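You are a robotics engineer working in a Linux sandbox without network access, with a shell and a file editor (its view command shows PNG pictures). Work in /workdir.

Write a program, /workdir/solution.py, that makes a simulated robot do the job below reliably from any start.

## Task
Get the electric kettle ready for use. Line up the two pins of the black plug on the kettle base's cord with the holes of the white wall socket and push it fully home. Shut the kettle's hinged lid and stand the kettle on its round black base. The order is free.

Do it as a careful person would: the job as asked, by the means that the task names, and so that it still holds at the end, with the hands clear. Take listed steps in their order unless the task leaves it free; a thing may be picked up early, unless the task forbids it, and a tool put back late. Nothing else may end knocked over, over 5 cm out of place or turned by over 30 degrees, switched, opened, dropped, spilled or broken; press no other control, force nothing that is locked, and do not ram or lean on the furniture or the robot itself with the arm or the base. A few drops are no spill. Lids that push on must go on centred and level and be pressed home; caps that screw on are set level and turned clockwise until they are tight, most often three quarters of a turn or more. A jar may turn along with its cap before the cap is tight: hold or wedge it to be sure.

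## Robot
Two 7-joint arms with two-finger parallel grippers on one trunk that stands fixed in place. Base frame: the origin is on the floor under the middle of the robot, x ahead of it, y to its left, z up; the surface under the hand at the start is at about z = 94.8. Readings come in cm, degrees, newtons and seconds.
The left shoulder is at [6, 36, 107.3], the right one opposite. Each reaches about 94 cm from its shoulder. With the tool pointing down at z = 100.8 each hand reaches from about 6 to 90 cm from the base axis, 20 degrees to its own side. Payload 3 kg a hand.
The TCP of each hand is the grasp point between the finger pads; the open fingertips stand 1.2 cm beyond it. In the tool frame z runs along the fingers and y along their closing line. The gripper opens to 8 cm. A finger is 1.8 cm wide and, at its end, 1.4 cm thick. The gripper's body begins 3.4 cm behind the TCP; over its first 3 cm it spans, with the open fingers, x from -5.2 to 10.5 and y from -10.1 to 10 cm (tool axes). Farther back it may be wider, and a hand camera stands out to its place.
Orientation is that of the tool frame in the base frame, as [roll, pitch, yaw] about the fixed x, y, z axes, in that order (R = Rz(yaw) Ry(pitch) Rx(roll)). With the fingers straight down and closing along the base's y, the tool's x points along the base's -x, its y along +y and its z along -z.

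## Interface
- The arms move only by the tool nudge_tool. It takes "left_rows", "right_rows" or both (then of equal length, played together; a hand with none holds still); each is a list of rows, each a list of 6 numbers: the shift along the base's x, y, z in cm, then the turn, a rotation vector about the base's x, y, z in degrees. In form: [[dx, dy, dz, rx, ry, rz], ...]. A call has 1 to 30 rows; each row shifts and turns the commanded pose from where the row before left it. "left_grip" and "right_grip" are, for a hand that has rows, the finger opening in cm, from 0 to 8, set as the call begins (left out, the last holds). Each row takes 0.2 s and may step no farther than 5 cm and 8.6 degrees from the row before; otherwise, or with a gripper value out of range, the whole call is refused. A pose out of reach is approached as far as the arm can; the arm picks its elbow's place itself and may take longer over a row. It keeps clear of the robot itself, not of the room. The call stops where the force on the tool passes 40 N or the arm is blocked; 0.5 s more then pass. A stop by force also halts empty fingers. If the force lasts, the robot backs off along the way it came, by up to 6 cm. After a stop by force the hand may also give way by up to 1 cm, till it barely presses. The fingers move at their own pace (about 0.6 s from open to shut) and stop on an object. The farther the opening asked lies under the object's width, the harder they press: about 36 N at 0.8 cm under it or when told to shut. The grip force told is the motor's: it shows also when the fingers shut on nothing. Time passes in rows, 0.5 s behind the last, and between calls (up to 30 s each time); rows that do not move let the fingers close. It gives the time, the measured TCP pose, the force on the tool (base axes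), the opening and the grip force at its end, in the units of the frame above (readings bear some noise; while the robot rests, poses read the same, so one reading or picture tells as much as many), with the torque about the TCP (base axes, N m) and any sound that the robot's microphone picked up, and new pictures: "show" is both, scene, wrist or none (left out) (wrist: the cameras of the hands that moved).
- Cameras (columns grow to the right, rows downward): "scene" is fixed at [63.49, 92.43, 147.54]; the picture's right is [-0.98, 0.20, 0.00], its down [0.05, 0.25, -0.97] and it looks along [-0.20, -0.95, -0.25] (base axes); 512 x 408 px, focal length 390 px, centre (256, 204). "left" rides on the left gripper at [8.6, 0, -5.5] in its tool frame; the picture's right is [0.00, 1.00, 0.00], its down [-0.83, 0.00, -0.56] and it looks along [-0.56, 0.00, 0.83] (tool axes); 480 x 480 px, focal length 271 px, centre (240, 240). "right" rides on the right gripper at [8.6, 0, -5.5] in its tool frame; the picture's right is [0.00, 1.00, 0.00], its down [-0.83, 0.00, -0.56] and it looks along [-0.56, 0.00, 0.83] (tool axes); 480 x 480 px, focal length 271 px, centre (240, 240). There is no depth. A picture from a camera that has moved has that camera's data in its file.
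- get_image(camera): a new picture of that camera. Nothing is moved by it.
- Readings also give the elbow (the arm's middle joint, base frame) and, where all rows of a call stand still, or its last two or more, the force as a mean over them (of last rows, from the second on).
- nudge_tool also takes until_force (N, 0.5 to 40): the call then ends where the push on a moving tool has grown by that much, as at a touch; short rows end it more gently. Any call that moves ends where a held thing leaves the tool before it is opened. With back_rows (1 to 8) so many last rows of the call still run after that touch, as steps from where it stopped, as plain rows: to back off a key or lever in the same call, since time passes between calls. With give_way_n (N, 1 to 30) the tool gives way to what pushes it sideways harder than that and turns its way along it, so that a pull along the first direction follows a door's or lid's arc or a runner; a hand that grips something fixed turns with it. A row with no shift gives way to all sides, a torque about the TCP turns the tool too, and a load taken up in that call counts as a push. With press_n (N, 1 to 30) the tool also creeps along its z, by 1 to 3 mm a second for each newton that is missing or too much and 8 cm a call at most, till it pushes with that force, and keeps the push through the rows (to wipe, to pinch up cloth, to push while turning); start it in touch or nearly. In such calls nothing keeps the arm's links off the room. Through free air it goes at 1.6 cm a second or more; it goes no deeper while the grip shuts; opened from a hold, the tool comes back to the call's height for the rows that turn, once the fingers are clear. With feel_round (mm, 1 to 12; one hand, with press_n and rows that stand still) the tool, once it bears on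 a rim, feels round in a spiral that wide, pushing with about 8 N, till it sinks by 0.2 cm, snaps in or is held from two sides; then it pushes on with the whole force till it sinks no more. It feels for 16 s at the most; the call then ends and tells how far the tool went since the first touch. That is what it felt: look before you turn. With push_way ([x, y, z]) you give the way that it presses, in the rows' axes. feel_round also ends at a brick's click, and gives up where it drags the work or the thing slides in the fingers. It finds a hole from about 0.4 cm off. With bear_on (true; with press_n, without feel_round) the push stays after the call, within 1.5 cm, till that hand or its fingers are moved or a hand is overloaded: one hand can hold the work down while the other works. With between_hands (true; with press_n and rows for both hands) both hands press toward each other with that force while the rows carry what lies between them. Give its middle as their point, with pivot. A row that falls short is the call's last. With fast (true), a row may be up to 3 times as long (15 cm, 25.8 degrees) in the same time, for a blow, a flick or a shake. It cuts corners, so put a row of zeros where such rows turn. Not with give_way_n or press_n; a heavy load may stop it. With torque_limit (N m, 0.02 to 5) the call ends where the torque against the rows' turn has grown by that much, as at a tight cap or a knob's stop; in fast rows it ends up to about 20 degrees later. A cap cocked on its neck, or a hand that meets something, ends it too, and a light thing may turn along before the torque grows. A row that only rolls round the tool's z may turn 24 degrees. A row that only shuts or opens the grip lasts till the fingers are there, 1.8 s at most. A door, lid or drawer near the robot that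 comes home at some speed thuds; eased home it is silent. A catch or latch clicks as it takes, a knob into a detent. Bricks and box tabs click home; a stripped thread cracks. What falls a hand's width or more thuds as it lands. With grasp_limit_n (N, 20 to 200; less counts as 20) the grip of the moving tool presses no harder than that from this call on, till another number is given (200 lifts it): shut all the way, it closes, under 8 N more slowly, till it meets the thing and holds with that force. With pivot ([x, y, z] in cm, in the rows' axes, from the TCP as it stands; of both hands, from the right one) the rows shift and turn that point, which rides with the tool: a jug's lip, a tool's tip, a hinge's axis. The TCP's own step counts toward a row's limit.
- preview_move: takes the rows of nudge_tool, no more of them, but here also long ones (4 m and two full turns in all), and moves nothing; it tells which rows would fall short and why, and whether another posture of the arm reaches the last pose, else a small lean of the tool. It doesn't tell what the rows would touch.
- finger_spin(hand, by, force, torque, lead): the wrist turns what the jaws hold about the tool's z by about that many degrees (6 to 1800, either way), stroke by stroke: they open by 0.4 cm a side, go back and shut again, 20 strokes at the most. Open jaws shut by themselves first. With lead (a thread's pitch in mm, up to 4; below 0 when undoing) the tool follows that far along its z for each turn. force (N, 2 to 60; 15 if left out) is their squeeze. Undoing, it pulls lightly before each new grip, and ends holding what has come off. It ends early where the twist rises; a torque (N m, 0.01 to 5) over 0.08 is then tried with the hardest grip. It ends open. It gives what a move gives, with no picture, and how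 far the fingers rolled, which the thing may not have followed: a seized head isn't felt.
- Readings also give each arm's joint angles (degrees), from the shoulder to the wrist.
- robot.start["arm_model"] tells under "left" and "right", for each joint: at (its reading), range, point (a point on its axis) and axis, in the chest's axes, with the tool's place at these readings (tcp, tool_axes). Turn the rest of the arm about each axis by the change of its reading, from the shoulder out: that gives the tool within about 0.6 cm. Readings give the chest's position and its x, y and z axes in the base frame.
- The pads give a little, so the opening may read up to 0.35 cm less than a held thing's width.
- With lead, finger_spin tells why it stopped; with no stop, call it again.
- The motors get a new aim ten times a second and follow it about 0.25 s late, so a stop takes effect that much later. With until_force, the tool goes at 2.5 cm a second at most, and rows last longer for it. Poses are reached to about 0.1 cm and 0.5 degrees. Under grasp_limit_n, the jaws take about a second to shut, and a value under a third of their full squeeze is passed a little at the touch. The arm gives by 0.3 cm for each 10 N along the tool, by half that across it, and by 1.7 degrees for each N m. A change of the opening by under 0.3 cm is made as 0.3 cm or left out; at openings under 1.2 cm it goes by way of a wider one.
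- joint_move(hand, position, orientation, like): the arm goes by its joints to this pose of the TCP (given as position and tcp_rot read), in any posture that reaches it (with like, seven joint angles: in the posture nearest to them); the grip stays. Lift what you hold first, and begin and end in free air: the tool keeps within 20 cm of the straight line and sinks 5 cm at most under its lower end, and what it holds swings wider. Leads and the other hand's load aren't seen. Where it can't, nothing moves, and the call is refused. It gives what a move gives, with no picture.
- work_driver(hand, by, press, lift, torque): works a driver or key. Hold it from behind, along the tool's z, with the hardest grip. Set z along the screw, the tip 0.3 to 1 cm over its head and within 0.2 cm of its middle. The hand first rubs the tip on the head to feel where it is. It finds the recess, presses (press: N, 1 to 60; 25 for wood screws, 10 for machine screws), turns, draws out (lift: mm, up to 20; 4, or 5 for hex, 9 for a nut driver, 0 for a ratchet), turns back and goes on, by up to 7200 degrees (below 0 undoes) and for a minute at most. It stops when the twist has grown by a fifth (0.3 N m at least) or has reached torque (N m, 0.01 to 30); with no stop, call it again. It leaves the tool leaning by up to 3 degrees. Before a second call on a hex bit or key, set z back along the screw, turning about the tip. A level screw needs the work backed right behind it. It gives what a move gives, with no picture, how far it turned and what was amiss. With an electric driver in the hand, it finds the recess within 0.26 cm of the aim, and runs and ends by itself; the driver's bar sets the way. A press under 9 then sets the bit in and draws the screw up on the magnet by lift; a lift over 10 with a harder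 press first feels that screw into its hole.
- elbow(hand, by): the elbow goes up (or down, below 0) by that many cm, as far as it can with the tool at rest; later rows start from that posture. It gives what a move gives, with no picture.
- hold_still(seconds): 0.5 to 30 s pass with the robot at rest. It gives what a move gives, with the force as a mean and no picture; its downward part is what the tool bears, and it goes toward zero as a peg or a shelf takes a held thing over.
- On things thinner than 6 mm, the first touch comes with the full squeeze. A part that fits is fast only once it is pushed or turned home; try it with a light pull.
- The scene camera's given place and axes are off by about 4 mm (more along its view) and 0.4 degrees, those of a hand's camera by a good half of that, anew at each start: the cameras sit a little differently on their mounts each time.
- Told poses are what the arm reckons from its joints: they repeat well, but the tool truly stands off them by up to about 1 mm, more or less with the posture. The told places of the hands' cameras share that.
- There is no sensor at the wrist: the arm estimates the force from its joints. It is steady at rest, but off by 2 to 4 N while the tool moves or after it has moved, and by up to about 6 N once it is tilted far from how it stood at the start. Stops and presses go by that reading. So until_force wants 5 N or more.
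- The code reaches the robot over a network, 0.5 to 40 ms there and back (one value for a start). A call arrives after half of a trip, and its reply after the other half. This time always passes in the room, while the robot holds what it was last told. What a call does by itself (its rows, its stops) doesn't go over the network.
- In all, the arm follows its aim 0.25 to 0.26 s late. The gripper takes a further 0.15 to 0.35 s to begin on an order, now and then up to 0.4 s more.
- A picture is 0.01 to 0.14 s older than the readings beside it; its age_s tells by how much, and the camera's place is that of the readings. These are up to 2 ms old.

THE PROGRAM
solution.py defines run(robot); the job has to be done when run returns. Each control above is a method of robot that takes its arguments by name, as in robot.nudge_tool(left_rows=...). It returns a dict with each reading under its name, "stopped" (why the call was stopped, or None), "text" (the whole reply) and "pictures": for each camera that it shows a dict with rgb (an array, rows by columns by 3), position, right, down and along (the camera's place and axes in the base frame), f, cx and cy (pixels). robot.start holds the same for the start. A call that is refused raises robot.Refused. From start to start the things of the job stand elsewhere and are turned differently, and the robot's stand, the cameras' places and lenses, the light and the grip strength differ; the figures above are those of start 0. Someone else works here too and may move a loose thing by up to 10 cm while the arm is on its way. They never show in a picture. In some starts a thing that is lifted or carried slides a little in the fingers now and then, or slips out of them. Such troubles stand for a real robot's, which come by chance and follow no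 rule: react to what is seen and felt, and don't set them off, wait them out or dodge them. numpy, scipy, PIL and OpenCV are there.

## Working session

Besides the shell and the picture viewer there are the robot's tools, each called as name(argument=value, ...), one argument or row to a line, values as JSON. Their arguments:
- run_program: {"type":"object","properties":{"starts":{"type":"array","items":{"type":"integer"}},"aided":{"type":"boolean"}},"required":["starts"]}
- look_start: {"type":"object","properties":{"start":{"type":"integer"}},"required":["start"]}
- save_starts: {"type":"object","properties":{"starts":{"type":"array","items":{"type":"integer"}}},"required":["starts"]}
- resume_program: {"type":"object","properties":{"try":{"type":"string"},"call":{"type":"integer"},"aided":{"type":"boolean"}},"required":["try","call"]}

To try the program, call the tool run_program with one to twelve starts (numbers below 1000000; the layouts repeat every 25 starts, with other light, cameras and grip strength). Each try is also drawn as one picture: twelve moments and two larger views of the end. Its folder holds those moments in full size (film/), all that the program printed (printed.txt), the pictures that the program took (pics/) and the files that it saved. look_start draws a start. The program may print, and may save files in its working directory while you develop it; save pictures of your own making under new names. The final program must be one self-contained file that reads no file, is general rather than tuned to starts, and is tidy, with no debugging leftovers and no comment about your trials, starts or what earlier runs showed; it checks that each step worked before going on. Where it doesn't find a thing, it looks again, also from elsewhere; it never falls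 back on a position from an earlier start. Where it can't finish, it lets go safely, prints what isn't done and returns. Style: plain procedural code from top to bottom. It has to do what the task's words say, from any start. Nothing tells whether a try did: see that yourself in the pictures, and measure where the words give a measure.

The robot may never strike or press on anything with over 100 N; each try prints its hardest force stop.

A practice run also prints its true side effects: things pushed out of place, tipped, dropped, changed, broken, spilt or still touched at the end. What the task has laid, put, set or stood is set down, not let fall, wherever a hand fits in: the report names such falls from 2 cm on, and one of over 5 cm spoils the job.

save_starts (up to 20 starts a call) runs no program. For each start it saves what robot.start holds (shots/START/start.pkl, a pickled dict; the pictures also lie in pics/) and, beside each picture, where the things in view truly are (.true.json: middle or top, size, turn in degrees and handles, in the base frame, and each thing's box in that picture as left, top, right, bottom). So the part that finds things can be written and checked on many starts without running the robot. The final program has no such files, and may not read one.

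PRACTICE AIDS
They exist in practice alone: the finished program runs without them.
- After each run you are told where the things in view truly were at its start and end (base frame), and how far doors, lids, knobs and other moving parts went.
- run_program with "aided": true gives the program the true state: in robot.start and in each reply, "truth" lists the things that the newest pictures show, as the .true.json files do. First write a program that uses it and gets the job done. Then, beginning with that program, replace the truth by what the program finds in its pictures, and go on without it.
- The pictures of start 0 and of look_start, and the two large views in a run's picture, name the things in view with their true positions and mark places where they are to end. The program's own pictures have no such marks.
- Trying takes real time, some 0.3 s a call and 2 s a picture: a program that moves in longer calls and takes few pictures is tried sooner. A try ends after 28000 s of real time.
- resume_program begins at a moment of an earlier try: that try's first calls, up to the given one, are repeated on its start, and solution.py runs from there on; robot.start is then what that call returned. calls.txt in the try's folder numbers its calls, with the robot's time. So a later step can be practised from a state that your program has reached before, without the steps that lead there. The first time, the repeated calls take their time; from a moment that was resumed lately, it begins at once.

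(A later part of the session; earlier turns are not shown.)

```bash
cd /workdir; wc -l src/*; cat src/a_head.py src/b_arm.py
```

```text
  100 src/a_head.py
  286 src/b_arm.py
  279 src/c2_shapes.py
  162 src/c_look.py
  403 src/e_job.py
   14 src/x_init.py
   36 src/y_check.py
   48 src/z_debug.py
 1328 total
"""Get the electric kettle ready: shut its lid, plug in its base, stand it on the base.

Lengths are in cm, angles in degrees, forces in N; places are in the robot's base frame.
A pose is a pair (position, rotation matrix).
"""
import contextlib
import warnings

import cv2
import numpy as np
from numpy.linalg import norm
from scipy import ndimage
from scipy.spatial.distance import cdist
from scipy.spatial.transform import Rotation as Rot

X, Y, Z = np.eye(3)
COUNTER = 94.8
HANDS = ("right", "left")

ARMS = {}
KNOWN = {}


class Trouble(Exception):
    """A step has not worked."""


# ---------------------------------------------------------------- geometry

def unit(v):
    v = np.asarray(v, float)
    return v / norm(v, axis=-1, keepdims=True)


def spin(axis, degrees):
    """Rotation matrices about one axis, for one angle or many."""
    return Rot.from_rotvec(np.multiply.outer(degrees, axis), degrees=True).as_matrix()


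def apply(R, v):
    return (R @ np.asarray(v)[..., None])[..., 0]


def heading(azimuth, elevation=0.0):
    a, e = np.broadcast_arrays(np.radians(azimuth), np.radians(elevation))
    return np.stack([np.cos(a) * np.cos(e), np.sin(a) * np.cos(e), np.sin(e)], -1)


def azimuth_of(v):
    return np.degrees(np.arctan2(v[1], v[0]))


def wrap(degrees):
    return (degrees + 180) % 360 - 180


def frame(z, x):
    """Axes with this z, and with x as near to the given one as can be."""
    z = unit(z)
    x = unit(x - z * (x @ z))
    return np.stack([x, np.cross(z, x), z], 1)


def turn_between(R0, R1):
    return Rot.from_matrix(R1 @ R0.T).as_rotvec(degrees=True)


def angle_about(axis, a, b):
    """The turn about axis that takes a toward b."""
    return np.degrees(np.arctan2(np.cross(a, b) @ axis, np.sum(a * b, -1) - (a @ axis) * (b @ axis)))


def compose(a, b):
    return a[0] + a[1] @ b[0], a[1] @ b[1]


def invert(a):
    return -a[1].T @ a[0], a[1].T


def shifted(pose, by):
    return pose[0] + by, pose[1]


def tilt_of(R):
    return np.degrees(np.arccos(min(1, R[2, 2])))


def between(start, end, shift=5.0, turn=15.0):
    """Evenly spaced poses after start, up to and with end."""
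    way, twist = end[0] - start[0], turn_between(start[1], end[1])
    count = int(max(norm(way) / shift, norm(twist) / turn)) + 1
    return [(start[0] + k * way, spin(twist, k) @ start[1]) for k in np.arange(1, count + 1) / count]


def through(stations):
    """Closely spaced poses from the first station to the last."""
    return stations[:1] + [pose for a, b in zip(stations, stations[1:]) for pose in between(a, b)]


# ---------------------------------------------------------------- arm model and planning

def build_arm(start, hand):
    """Joint axes in the base frame, and balls (link, centre, radius) that cover the arm."""
    model = start["arm_model"][hand]
    chest = np.array(start["chest position"])
    point = np.array(model["point"]) + chest
    axis = np.array([unit(a) for a in model["axis"]])
    tcp = np.array(model["tcp"]) + chest
    tool = Rot.from_euler("xyz", start[hand + "_tcp_rot"], degrees=True).as_matrix()
    wrist = point[4]
    fore = axis[4] * np.sign(axis[4] @ (wrist - point[3]))
    balls = [(3, point[0] + k * (point[2] - point[0]), 6.5) for k in (0.4, 0.65, 0.9)]
    balls += [(3, point[3] + k * axis[3], 6.0) for k in (-6, 0, 6)]
    balls += [(4, wrist - k * fore, 6.0) for k in (34, 28, 22)]
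    balls += [(5, wrist - k * fore + s * axis[5], r) for k, s, r in
              ((17, 5, 4.5), (12, 8.5, 3.5), (6, 9, 3.5), (0, 8, 5.0), (0, 3.5, 5.2), (0, -1, 5.2))]
    balls += [(6, tcp - k * tool[:, 2], 5.0) for k in (24, 19, 14)]
    balls += [(7, tcp + tool @ [0, k, -6.7], 3.4) for k in (-7.2, -3.6, 0, 3.6, 7.2)]
    balls += [(7, tcp + tool @ [9, 0, -6.5], 2.6), (7, tcp + tool @ [-3.8, 0, -6.5], 2.0)]
    balls += [(7, tcp + tool @ [0, k, -0.5], 1.7) for k in (-4, 0, 4)]
    link, centre, radius = (np.array(v) for v in zip(*balls))
    return dict(point=point, axis=axis, at=np.array(model["at"]), range=np.array(model["range"]),
                aside=np.array(start[hand + "_joint angles"]), tcp=tcp, tool=tool, link=link, centre=centre, radius=radius)


def forward(arm, q):
    """TCP, tool axes and ball centres for each row of joint angles."""
    q = np.atleast_2d(q)
    R, t = np.tile(np.eye(3), (len(q), 1, 1)), np.zeros((len(q), 3))
    balls = np.zeros((len(q), len(arm["link"]), 3))
    for j in range(7):
        E = spin(arm["axis"][j], q[:, j] - arm["at"][j])
        t = t + apply(R, arm["point"][j] - E @ arm["point"][j])
        R = R @ E
        own = arm["link"] == j + 1
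        balls[:, own] = apply(R[:, None], arm["centre"][own]) + t[:, None]
    return R @ arm["tcp"] + t, R @ arm["tool"], balls


def two_turns(first, second, a, b, branch):
    """Angles about two crossed axes with spin(first) spin(second) a = b, and where they exist."""
    rest = np.sum(a * a, -1) - (b @ first) ** 2 - (a @ second) ** 2
    middle = (np.outer(b @ first, first) + np.outer(a @ second, second)
              + np.outer(branch * np.sqrt(np.abs(rest)), np.cross(first, second)))
    return angle_about(first, middle, b), angle_about(second, a, middle), rest >= 0


def postures(arm, p, R):
    """All joint angles within range that give this tool pose, the last joint in fine steps."""
    point, axis, at = arm["point"], arm["axis"], arm["at"]
    low, high = arm["range"].T
    d7 = np.arange(low[6], high[6], 1.5) - at[6]
    G = R @ arm["tool"].T @ spin(axis[6], -d7)
    flange = p + R @ arm["tool"].T @ (point[6] - arm["tcp"])
    to_shoulder = apply(G.transpose(0, 2, 1), point[0] - flange) + point[6] - point[4]
    upper, fore = point[0] - point[3], point[4] - point[3]
    cos = (upper @ upper + fore @ fore - np.sum(to_shoulder ** 2, 1)) / (2 * norm(upper) * norm(fore))
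    bent = angle_about(axis[3], upper, fore)
    d4 = np.sign(bent) * np.degrees(np.arccos(np.clip(cos, -1, 1))) - bent
    seen = spin(axis[3], -d4) @ upper - fore
    found = []
    for wrist_branch in (1, -1):
        d5, d6, real = two_turns(axis[4], axis[5], to_shoulder, seen, wrist_branch)
        A = G @ spin(axis[5], -d6) @ spin(axis[4], -d5) @ spin(axis[3], -d4)
        for shoulder_branch in (1, -1):
            d1, d2, _ = two_turns(axis[0], axis[1], np.tile(axis[2], (len(A), 1)), A @ axis[2], shoulder_branch)
            d3 = angle_about(axis[2], axis[1], spin(axis[1], -d2) @ spin(axis[0], -d1) @ A @ axis[1])
            q = (np.stack([d1, d2, d3, d4, d5, d6, d7], 1) + at - low) % 360 + low
            found.append(q[real & (np.abs(cos) < 1) & np.all((q > low + 3) & (q < high - 3), 1)])
    return np.concatenate(found)


def joints(hand):
    return np.array(KNOWN["reading"][hand + "_joint angles"])


def other_hand(hand):
    return HANDS[hand == "right"]


def clearance(hand, q, at_kettle=False):
    """Least room between the arm and the counter, the wall, the kettle and the rest of the robot."""
    arm = ARMS[hand]
    balls = forward(arm, q)[2]
    near_tool = arm["link"] >= 6
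    gap = balls[..., 2] - COUNTER - np.where(near_tool, 0, 3)
    gap[:, -3:] += 3
    if KNOWN["socket"] is not None:
        gap = np.minimum(gap, KNOWN["socket"][0] + 4 * near_tool - balls[..., 0])
    if not at_kettle:
        for out, radius, height in ((0, 8, 32 if KNOWN["lid open"] else 23), (11, 3, 19.5)):
            top = KNOWN["kettle"][0] + KNOWN["kettle"][1] @ [out, 0, height]
            side, up = norm((balls - top)[..., :2], axis=-1) - radius, balls[..., 2] - top[2]
            gap = np.minimum(gap, np.where((side > 0) & (up > 0), np.hypot(side, up), np.maximum(side, up)))
    other = ARMS[other_hand(hand)]
    others = np.vstack([forward(other, other["aside"])[2][0], other["point"][0]])
    apart = cdist(balls.reshape(-1, 3), others) - np.append(other["radius"], 12)
    gap = np.minimum(gap, apart.min(1).reshape(gap.shape) - 2)
    own = np.minimum(norm(balls - arm["point"][0], axis=-1) - 10, balls[..., 0])
    gap = np.minimum(gap, own + 50 * (arm["link"] < 5))
    return (gap - arm["radius"]).min(1)


def strain(hand, q, at_kettle=False):
    """How poor each posture is: near to things, to a joint's limit or to full stretch."""
    low, high = ARMS[hand]["range"].T
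    gap = clearance(hand, q, at_kettle)
    return (2 * np.maximum(0, 5 - gap) ** 2 + 2000 * np.maximum(0, -gap)
            + 0.1 * np.sum(np.maximum(0, 14 - np.minimum(q - low, high - q)) ** 2, 1)
            + 0.15 * np.maximum(0, 42 - q[:, 3]) ** 2 + 0.01 * np.maximum(0, np.abs(q[:, 2]) - 60) ** 2)


def plan(hand, poses, from_here=False, at_kettle=False):
    """The cost and the postures of the best way through the poses; the cost is infinite if there is none."""
    before, cost, steps = joints(hand)[None], np.zeros(1), []
    for p, R in poses:
        q = postures(ARMS[hand], p, R)
        if not len(q):
            return np.inf, None
        change = cdist(q, before, "sqeuclidean")
        total = cost + (change / 100 + np.maximum(0, change - 50 ** 2) if steps or from_here else change / 2000)
        steps.append((q, total.argmin(1)))
        before, cost = q, total.min(1) + strain(hand, q, at_kettle)
    best, path = cost.argmin(), []
    for q, came_from in reversed(steps):
        path.append(q[best])
        best = came_from[best]
    return (cost.min(), path[::-1]) if cost.min() < 1200 else (np.inf, None)


def cheapest(options, at_kettle=False):
    """Of options (hand, poses, added cost), the one that an arm follows best: hand, poses, first posture, cost."""
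    best = None, None, None, np.inf
    for hand, poses, added in options:
        if added < best[3]:
            cost, path = plan(hand, poses, at_kettle=at_kettle)
            if cost + added < best[3]:
                best = hand, poses, path[0], cost + added
    return best


def free_way(hand, goal):
    """Postures that lead through free air to the goal, by a detour if need be."""
    start = joints(hand)
    low, high = ARMS[hand]["range"].T
    spread = np.linspace(0, 50, 500)[:, None] * np.random.default_rng(0).normal(size=(500, 7))
    vias = np.clip((start + goal) / 2 + spread, low + 8, high - 8)
    k = np.linspace(0, 1, 12)[:, None, None]
    ways = np.concatenate([start + k * (vias - start), vias + k * (goal - vias)])
    gap = clearance(hand, ways.reshape(-1, 7)).reshape(ways.shape[:2])
    tcp = forward(ARMS[hand], ways.reshape(-1, 7))[0].reshape(*gap.shape, 3)
    gap = np.minimum(gap, tcp[..., 2] - COUNTER - 6)
    wanted = np.minimum(4, np.minimum(gap[0] + 0.2 * norm(tcp - tcp[0], axis=-1),
                                      gap[-1] + 0.2 * norm(tcp - tcp[-1], axis=-1)))
    lack = np.maximum(0, wanted - gap - 0.3).max(0)
    best = np.argmin(norm(vias - start, axis=1) + norm(goal - vias, axis=1) + 100 * lack)
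    if gap[:, best].min() < min(1, gap[0, 0], gap[-1, 0]) - 0.7:
        raise Trouble("the %s arm has no free way" % hand)
    way = []
    for a, b in ((start, vias[best]), (vias[best], goal)) if best else ((start, goal),):
        way += list(np.linspace(a, b, int(np.max(np.abs(b - a) / [35, 35, 35, 45, 60, 60, 100])) + 2)[1:])
    return way


# ---------------------------------------------------------------- moving

def note(reply):
    KNOWN["reading"] = reply
    KNOWN["sounds"] += str(reply.get("heard") or "")
    if KNOWN["held"] and reading(KNOWN["hand"], "grip_width") < 1.5:
        thing, KNOWN["held"] = KNOWN["held"], None
        raise Trouble("the %s has slipped out of the fingers" % thing)
    return reply


def reading(hand, name):
    return np.array(KNOWN["reading"][hand + "_" + name], float)


def tool_pose(hand):
    return reading(hand, "position"), Rot.from_euler("xyz", reading(hand, "tcp_rot"), degrees=True).as_matrix()


def nudge(robot, hand, rows, grip=None, **options):
    options[hand + "_rows"] = np.asarray(rows, float).tolist()
    if grip is not None:
        options[hand + "_grip"] = float(grip)
    return note(robot.nudge_tool(**options))


def rest(robot, hand, rows=2, **options):
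    return nudge(robot, hand, np.zeros((rows, 6)), **options)


def glide(robot, hand, p, R=None, step=1.5, **options):
    """Move the tool along a straight line; gives why it was stopped, or None."""
    p0, R0 = tool_pose(hand)
    move = np.append(p - p0, np.zeros(3) if R is None else turn_between(R0, R))
    count = int(max(norm(move[:3]) / step, norm(move[3:]) / 5)) + 1
    for done in range(0, count, 30):
        stopped = nudge(robot, hand, [move / count] * min(30, count - done), **options)["stopped"]
        if stopped:
            return stopped
    return None


def take_posture(robot, hand, q, splits=2):
    """Move by the joints; a move that is refused is tried in halves."""
    p, R, _ = forward(ARMS[hand], q)
    orientation = Rot.from_matrix(R[0]).as_euler("xyz", degrees=True)
    try:
        note(robot.joint_move(hand=hand, position=p[0].tolist(), orientation=orientation.tolist(), like=q.tolist()))
    except robot.Refused:
        if not splits:
            raise
        for part in ((joints(hand) + q) / 2, q):
            take_posture(robot, hand, part, splits - 1)
    if KNOWN["reading"]["stopped"]:
        raise Trouble(KNOWN["reading"]["stopped"])


def travel(robot, hand, goal):
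    """Take the arm through free air to a posture, after putting the other one aside."""
    if KNOWN["hand"] == other_hand(hand):
        travel(robot, KNOWN["hand"], ARMS[KNOWN["hand"]]["aside"])
    KNOWN["hand"] = hand
    if np.abs(goal - joints(hand)).max() > 0.1:
        for q in free_way(hand, goal):
            take_posture(robot, hand, q)


def follow(robot, hand, poses, at_kettle=False, count=None):
    """Lead the tool from where it is through the poses, or through the first count of them."""
    path = plan(hand, poses, True, at_kettle)[1]
    if path is None:
        raise Trouble("the %s arm cannot follow the way" % hand)
    for q in path[:count]:
        take_posture(robot, hand, q)


def put_aside(robot, hand):
    """Hold the hand high up on its own side."""
    shoulder = ARMS[hand]["point"][0]
    outward = heading(35 * np.sign(shoulder[1]))
    ARMS[hand]["aside"] = plan(hand, [(shoulder + 42 * outward + 32 * Z, frame(-Z, -outward))])[1][0]
    travel(robot, hand, ARMS[hand]["aside"])


def reach(robot, hand, pose):
    """Ease the open fingers up to a thing."""
    glide(robot, hand, *pose, step=0.5, until_force=9)
    if norm(tool_pose(hand)[0] - pose[0]) > 0.6:
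        raise Trouble("something is in the fingers' way")


def take(robot, hand, thing, width):
    rest(robot, hand, 1, grip=0)
    if abs(reading(hand, "grip_width") - width) > 0.35:
        raise Trouble("the %s is not between the fingers" % thing)
    KNOWN["held"] = thing


def release(robot, hand, opening):
    KNOWN["held"] = None
    rest(robot, hand, 1, grip=opening)


def set_down(robot, hand):
    """Lower the held thing till something bears it."""
    height, force = {"kettle": (14, 12), "plug": (1.5, 7)}[KNOWN["held"]]
    glide(robot, hand, np.append(tool_pose(hand)[0][:2], COUNTER + height), step=0.2, until_force=force)


def back_off(robot):
    """Set down whatever is held, let go of it and lift the hand clear."""
    hand = KNOWN["hand"]
    if KNOWN["held"]:
        with contextlib.suppress(Trouble):
            set_down(robot, hand)
    release(robot, hand, min(8, max(4.8, reading(hand, "grip_width") + 1.2)))
    p, R = tool_pose(hand)
    if p[2] < COUNTER + 30:
        glide(robot, hand, p - 7 * R[:, 2] + 2 * Z, step=0.5, until_force=20)
```

```bash
cd /workdir; cat src/e_job.py
```

```text
# ---------------------------------------------------------------- the lid

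def on_kettle(out, up):
    """The point that lies so far from the kettle's axis toward its handle, and so far over its foot."""
    return KNOWN["kettle"][0] + KNOWN["kettle"][1] @ [out, 0, up]


def come_to_kettle(robot, options, opening):
    """Bring a hand to the first pose of the best option, and make sure that the kettle is still there."""
    hand, poses, posture, _ = cheapest(options, at_kettle=True)
    if hand is None:
        raise Trouble("the kettle is out of reach")
    travel(robot, hand, posture)
    check_kettle(robot, hand)
    rest(robot, hand, 1, grip=opening)
    return hand, poses


def touch_lid(robot, spots, force):
    """Lead the shut fingertips, pointing down, through spots (out, up) on the kettle."""
    yaw = azimuth_of(KNOWN["kettle"][1][:, 0])
    options = [(hand, [(on_kettle(*spot), frame(-Z, heading(yaw + roll))) for spot in spots], abs(roll) / 30)
               for roll in (0, 90, -90) for hand in HANDS]
    hand, poses = come_to_kettle(robot, options, 0)
    for pose in poses[1:]:
        if glide(robot, hand, *pose, step=0.5, until_force=force):
            break
    p = tool_pose(hand)[0]
    glide(robot, hand, np.append(p[:2], poses[0][0][2]))
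    rest(robot, hand, 1, grip=8)


def shut_lid(robot):
    """Tip the lid over; unless its catch is heard, press on its knob."""
    KNOWN["sounds"] = ""
    find_kettle(robot)
    if KNOWN["lid open"]:
        touch_lid(robot, [(11, 37), (11, 30.5), (6.5, 30.5), (0, 29.5)], 12)
        find_kettle(robot)
    if KNOWN["lid open"]:
        raise Trouble("the lid is still open")
    if "click" not in KNOWN["sounds"]:
        touch_lid(robot, [(-1.3, 34), (-1.3, 26), (-1.3, 23)], 10)


# ---------------------------------------------------------------- the plug

def plug_grasp(lean):
    """The tool's pose in the plug's frame: pads on its sides, the hand leaning away from the cord."""
    return (0.3 + 0.012 * lean) * Z, spin(X, -lean) @ frame(-Z, Y)


def over(grasp):
    return shifted(grasp, [-0.8, 0, 3.2])


def way_to_socket(plug, turn, pitch):
    """Poses of the plug from the counter to just before the socket."""
    socket = KNOWN["socket"]
    start, middle = plug[0] + [-0.7, 0, 2.5], socket + [-15, 2, -1.5]
    slant = turn_between(spin(Z, -90 - turn), plug[1])
    poses = []
    for k in np.linspace(0, 1, max(4, int(abs(turn) / 20), int(norm(middle - start) / 4)) + 2):
        R = spin(Y, -pitch * k) @ spin(Z, turn * k) @ spin(slant, 1 - k) @ spin(Z, -90 - turn)
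        poses.append((start + k * (middle - start), R))
    return poses + between(poses[-1], (socket - 5 * X, SEATED), turn=9)


def plugging_options(plug):
    """Ways to take the plug by its sides and bring it into the socket."""
    options = []
    short = wrap(-90 - azimuth_of(plug[1][:, 0]))
    for lean in (10, 12, 9, 11, 8, 16, 22, 30, 5, 2):
        for turn in (short, short + 360):
            if -80 < turn < 300 and abs(plug[1][2, 0]) < 0.3:
                grasp = plug_grasp(lean)
                way = [plug] + way_to_socket(plug, turn, 25 + lean) + [(KNOWN["socket"] - 0.8 * X, SEATED)]
                poses = [compose(pose, grasp) for pose in way]
                options.append(("right", [over(poses[0])] + poses, abs(lean - 12)))
    return options


def leaning_options(plug):
    """The same for a plug that leans over: it is pinched askew, stood on its pins, and then taken squarely."""
    p, R = plug
    yaw, pitch, roll = Rot.from_matrix(R).as_euler("ZXY", degrees=True)
    if abs(roll) > 70 or abs(pitch) > 60:
        return []
    askew = p, R @ spin(Y, np.clip(roll, -22, 22) - roll)
    pinch = compose(askew, shifted(plug_grasp(min(20, 10 + pitch)), 0.15 * Z))
    tips = np.append((p - 3.1 * R[:, 2])[:2], COUNTER)
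    raised = spin(Z, yaw) @ spin(Y, roll - np.clip(roll, -42, 42))
    place = tips + np.append(3.1 * raised[:2, 2], resting_height(raised))
    first = [over(pinch), pinch, shifted(compose((place, raised), compose(invert(plug), pinch)), 0.8 * Z)]
    options = plugging_options((tips + 3.1 * Z, spin(Z, yaw)))
    return [(hand, first + poses[1:], added) for hand, poses, added in options]


def toppled_options(plug):
    """Ways to pinch a plug that lies over, and to set it down a little aside with its pins turned downward."""
    p, R = plug
    across = int(abs(R[2, 0]) > abs(R[2, 1]) + 0.2)
    axis = unit(R[:, across] * [1, 1, 0])
    turn = np.clip(angle_about(axis, R[:, 2], Z), -80, 80)
    away = (p - 7 * R[:, 2] - KNOWN["base"])[:2]
    down = np.append(KNOWN["base"][:2] + max(13.5, norm(away)) * unit(away), COUNTER + 3.6), spin(axis, turn) @ R
    options = []
    for share in (0.5, 0.3, 0.7, 0.2, 0.8):
        for side in (1, -1):
            tool = spin(axis, -share * turn) @ frame(-Z, side * np.cross(axis, Z))
            grasp = p - (1.9 if across else 0.5) * tool[:, 2], tool
            held = compose(invert(plug), grasp)
            way = through([plug, shifted(plug, 2 * Z), down])
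            options.append(("right", [over(grasp)] + [compose(pose, held) for pose in way], 0))
    return options


def pick_plug(robot, plug, poses, posture):
    hand = "right"
    width = 2 * np.abs(poses[1][1][:, 1] @ plug[1]) @ (PLUG_HALF - 0.3) + 0.6
    travel(robot, hand, posture)
    check_plug(robot, hand, plug)
    rest(robot, hand, 1, grip=width + 0.9)
    above = shifted(poses[1], 1.2 * (Z - poses[1][1][:, 2]))
    reach(robot, hand, above)
    try:
        reach(robot, hand, poses[1])
    except Trouble:
        glide(robot, hand, *above)
        rest(robot, hand, 1, grip=width + 0.3)
        reach(robot, hand, poses[1])
    take(robot, hand, "plug", width)


def regrip_plug(robot, raised, square):
    """Stand the plug on its pins and turn the loosened fingers round it, which keep it from falling over."""
    hand = "right"
    glide(robot, hand, *raised, step=0.4)
    glide(robot, hand, *shifted(raised, -0.8 * Z), step=0.2, until_force=7)
    snap(robot, hand)
    release(robot, hand, max(4.3, reading(hand, "grip_width") + 0.4))
    glide(robot, hand, *square, step=0.3)
    snap(robot, hand)
    take(robot, hand, "plug", 2 * PLUG_HALF[0])


def grasp_plug(robot):
    """Get the plug squarely between the fingers; gives the tool's poses from there into the socket."""
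    hemmed_in = False
    for _ in range(4):
        plug = find_plug(robot)
        _, poses, posture, _ = cheapest(plugging_options(plug))
        if poses:
            pick_plug(robot, plug, poses, posture)
            return poses[2:]
        _, poses, posture, _ = cheapest([] if hemmed_in else leaning_options(plug))
        hemmed_in = bool(poses)
        if poses:
            with contextlib.suppress(Trouble):
                pick_plug(robot, plug, poses, posture)
                regrip_plug(robot, *poses[2:4])
                return poses[4:]
        else:
            _, poses, posture, _ = cheapest(toppled_options(plug))
            if not poses:
                break
            pick_plug(robot, plug, poses, posture)
            follow(robot, "right", poses[2:])
        back_off(robot)
    raise Trouble("the plug cannot be grasped as it lies")


def push_home(robot, hand):
    """Push toward the wall in small steps, till the plug snaps in or the push is firm."""
    idle = min(3, max(-3, reading(hand, "force")[0]))
    for _ in range(20):
        if "snap" in KNOWN["sounds"] or idle - reading(hand, "force")[0] > 30:
            break
        nudge(robot, hand, [[0.12, 0, 0, 0, 0, 0]] * 2 + [[0] * 6] * 2)
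    print("pushed", KNOWN["sounds"], reading(hand, "force"))
    nudge(robot, hand, [[-0.25, 0, 0, 0, 0, 0]] * 2)


def insert_plug(robot, held):
    """Line the pins up with the holes by sight and push them in."""
    hand, socket = "right", KNOWN["socket"]
    for gap in (4.6, 3.6):
        held, socket = plug_before_socket(robot, hand, held, socket)
        ready = compose((socket - gap * X, SEATED), invert(held))
        way = between(tool_pose(hand), ready, turn=3)
        follow(robot, hand, way + [shifted(ready, (gap - 1.2) * X)], count=len(way) - 1)
        glide(robot, hand, *ready, step=0.5)
    glide(robot, hand, ready[0] + 1.5 * X, step=0.15, until_force=12)
    print("went", tool_pose(hand)[0] - ready[0], reading(hand, "force"))
    if tool_pose(hand)[0][0] - ready[0][0] < 1.1:
        print("FEEL", rest(robot, hand, 5, press_n=15, feel_round=4, push_way=X.tolist())["text"][:300])
    if tool_pose(hand)[0][0] - ready[0][0] < 1.0:
        raise Trouble("the pins did not go into the holes")
    push_home(robot, hand)


def press_plug(robot):
    """Press on the back of the plug in the socket with the shut fingertips."""
    hand = "right"
    options = [(hand, [(KNOWN["socket"] - out * X, SEATED @ plug_grasp(lean)[1]) for out in (10, 6, 3)], lean)
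               for lean in (8, 12, 16, 22)]
    _, poses, posture, _ = cheapest(options)
    if poses is None:
        raise Trouble("the socket is out of reach")
    travel(robot, hand, posture)
    rest(robot, hand, 1, grip=0)
    glide(robot, hand, *poses[1], step=0.5, until_force=10)
    push_home(robot, hand)
    glide(robot, hand, *poses[0])
    rest(robot, hand, 1, grip=8)


def fetch_plug(robot):
    """Take the plug from the counter to the socket; if it does not go in, take it back."""
    hand = "right"
    poses = grasp_plug(robot)
    follow(robot, hand, poses[:-1])
    try:
        insert_plug(robot, compose(invert(poses[-1]), (KNOWN["socket"] - 0.8 * X, SEATED)))
    except Trouble:
        if KNOWN["held"]:
            glide(robot, hand, tool_pose(hand)[0] - 2 * X, step=0.5)
            follow(robot, hand, between(tool_pose(hand), poses[-3], turn=3) + poses[-4:0:-1])
        raise
    release(robot, hand, 8)
    glide(robot, hand, tool_pose(hand)[0] - 6 * X + Z)


def plug_in(robot):
    KNOWN["sounds"] = ""
    if KNOWN["socket"] is None:
        survey(robot)
        fetch_plug(robot)
    elif plug_gap(robot) > 2:
        fetch_plug(robot)
    if "snap" not in KNOWN["sounds"] and plug_gap(robot) < 2:
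        press_plug(robot)
    if plug_gap(robot) > (0.8 if "snap" in KNOWN["sounds"] else 0.4):
        raise Trouble("the plug is not home")


# ---------------------------------------------------------------- the kettle

BRACED = np.array([8.05, 0, 17.05]), frame(-X - Z, X - Z)
PINCHED = np.array([9.0, 0, 18.0]), frame(-Z, X)


def standing(x, y, z, yaw):
    return np.array([x, y, z]), spin(Z, yaw)


def braced_option(stations):
    poses = [compose(pose, BRACED) for pose in through(stations)]
    return "right", [shifted(poses[0], 2 * Z - 8 * poses[0][1][:, 2])] + poses, 0


def carrying_options():
    """Ways to carry the kettle, low down, along the counter's front and then straight in to the base."""
    kettle, base, lane = KNOWN["kettle"], KNOWN["base"], KNOWN["socket"][1]
    (x, y, z), yaw = kettle[0], azimuth_of(kettle[1][:, 0])
    low, high = COUNTER + 2.4, base[2] + 2.3
    options = []
    for lane_yaw in (-70, -100):
        stations = [kettle, standing(x, y, z + 2.4, yaw)]
        if x < base[0] - 26 and abs(y - lane) > 3:
            stations.append(standing(x if abs(y - lane) < 12 else 34, lane, low, lane_yaw))
        for back, height, turned in ((26, low, -120), (21, high, -130), (4, high, -170)):
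            if x < base[0] - back - 2:
                stations.append(standing(base[0] - back, lane, height, turned))
            elif height == high:
                stations[1] = standing(x, y, max(high, z + 2), yaw)
        stations += [standing(base[0], base[1], high, -170), standing(*base, -170)]
        options.append(braced_option(stations))
    return options


def clearing_options():
    """Ways to take the kettle from the base back to the open counter."""
    kettle, base = KNOWN["kettle"], KNOWN["base"]
    lifted = standing(*kettle[0][:2], max(base[2], kettle[0][2]) + 2.3, azimuth_of(kettle[1][:, 0]))
    places = [standing(base[0] - 25, KNOWN["socket"][1], lifted[0][2], yaw) for yaw in (-130, -160, -100, 170)]
    return [braced_option([kettle, lifted, place, shifted(place, -3 * Z)]) for place in places]


def turn_kettle(robot):
    """Slide the kettle round on the counter till its handle faces the right arm."""
    kettle = KNOWN["kettle"]
    (x, y, z), yaw = kettle[0], azimuth_of(kettle[1][:, 0])
    options = []
    for end in (-75, 285):
        stations = [standing(np.clip(x, 29, 33), np.clip(y, -5, 12), z + 0.2, a) for a in np.linspace(yaw, end, 4)]
        poses = [compose(pose, PINCHED) for pose in through([kettle] + stations)]
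        options += [(hand, [shifted(poses[0], 10 * Z)] + poses, 0) for hand in HANDS]
    hand, poses = come_to_kettle(robot, options, 6)
    reach(robot, hand, poses[1])
    take(robot, hand, "kettle", 2.4)
    try:
        follow(robot, hand, poses[2:], at_kettle=True)
        glide(robot, hand, tool_pose(hand)[0] - 0.2 * Z)
    finally:
        KNOWN["kettle"] = compose(tool_pose(hand), invert(PINCHED))
    release(robot, hand, 8)
    glide(robot, hand, tool_pose(hand)[0] + 10 * Z)


def lead_kettle(robot, hand, way):
    """Lead the held kettle along the way, upright by sight; where it catches, go back and pass higher up."""
    done, catches = 0, 0
    while done < len(way):
        if done % 3 == 0 or catches:
            grasp = kettle_grasp(robot, hand, BRACED)
        before, load = tool_pose(hand), reading(hand, "force")
        follow(robot, hand, [compose(pose, grasp) for pose in way[done:done + 8]], at_kettle=True, count=1)
        if done and norm(reading(hand, "force") - load) > 7 and reading(hand, "force")[2] > -6:
            print("CAUGHT", load, reading(hand, "force"))
            glide(robot, hand, *before, step=0.5)
            way, catches = [shifted(pose, 1.5 * Z) for pose in way], catches + 1
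            glide(robot, hand, *compose(way[done - 1], kettle_grasp(robot, hand, BRACED)), step=0.5)
            if catches > 3:
                raise Trouble("something is in the kettle's way")
        else:
            done += 1


def carry_kettle(robot, options):
    """Carry the kettle by its handle and set it down."""
    hand, poses = come_to_kettle(robot, options, 6)
    reach(robot, hand, poses[1])
    take(robot, hand, "kettle", 2.4)
    way = [compose(pose, invert(BRACED)) for pose in poses[2:-1]]
    try:
        glide(robot, hand, *poses[2], step=0.5)
        lead_kettle(robot, hand, way)
        glide(robot, hand, *compose(shifted(way[-1], -0.8 * Z), kettle_grasp(robot, hand, BRACED)), step=0.5)
        set_down(robot, hand)
    finally:
        KNOWN["kettle"] = compose(tool_pose(hand), invert(BRACED))
    release(robot, hand, 8)
    p, R = tool_pose(hand)
    glide(robot, hand, p - 9 * R[:, 2])


def kettle_seated(robot):
    views = look(robot, "right", KNOWN["base"] + 8 * Z, 34, [(165, 30), (200, 55), (235, 32), (150, 50), (215, 40)], 3)
    if len(views) < 2:
        raise Trouble("the kettle is not to be seen")
    score, pose, seen = kettle_in(views, KNOWN["base"], (12, 12))
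    print("seated", score, pose[0] - KNOWN["base"], tilt_of(pose[1]), match(seen, OPEN_LID, *pose, 0.4))
    if score > 0.4:
        note_kettle(pose, seen)
    return score > 0.4 and norm(pose[0] - KNOWN["base"]) < 0.9 and tilt_of(pose[1]) < 1.8


def stand_kettle(robot):
    if norm(KNOWN["kettle"][0] - KNOWN["base"]) < 21:
        if kettle_seated(robot):
            return
        find_kettle(robot)
        carry_kettle(robot, clearing_options())
    find_base(robot)
    find_kettle(robot)
    if cheapest(carrying_options(), at_kettle=True)[0] is None:
        turn_kettle(robot)
        find_kettle(robot)
    carry_kettle(robot, carrying_options())
    if not kettle_seated(robot):
        raise Trouble("the kettle does not sit on its base")


# ---------------------------------------------------------------- the job

def attempt(robot, step, tries):
    """Do a step, starting over after any trouble; gives the last trouble if it never worked."""
    for _ in range(tries):
        try:
            step(robot)
            return None
        except (Trouble, robot.Refused) as trouble:
            reason = str(trouble)
            print("TROUBLE", step.__name__, reason)
        with contextlib.suppress(robot.Refused):
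            back_off(robot)
    return reason


def run(robot):
    warnings.filterwarnings("ignore", "Gimbal lock")
    KNOWN.update({"reading": robot.start, "sounds": "", "hand": None, "held": None, "socket": None, "lid open": True})
    for hand in HANDS:
        ARMS[hand] = build_arm(robot.start, hand)
        measure_mount(prepare(robot.start["pictures"][hand], hand, True), hand)
    spot_kettle([prepare(picture, camera) for camera, picture in robot.start["pictures"].items()])
    for hand in HANDS:
        put_aside(robot, hand)
    for step, aim in ((shut_lid, "shutting the lid"), (plug_in, "plugging in"), (stand_kettle, "standing the kettle on its base")):
        reason = attempt(robot, step, 5)
        if reason:
            print("Not done: %s (%s)." % (aim, reason))
```

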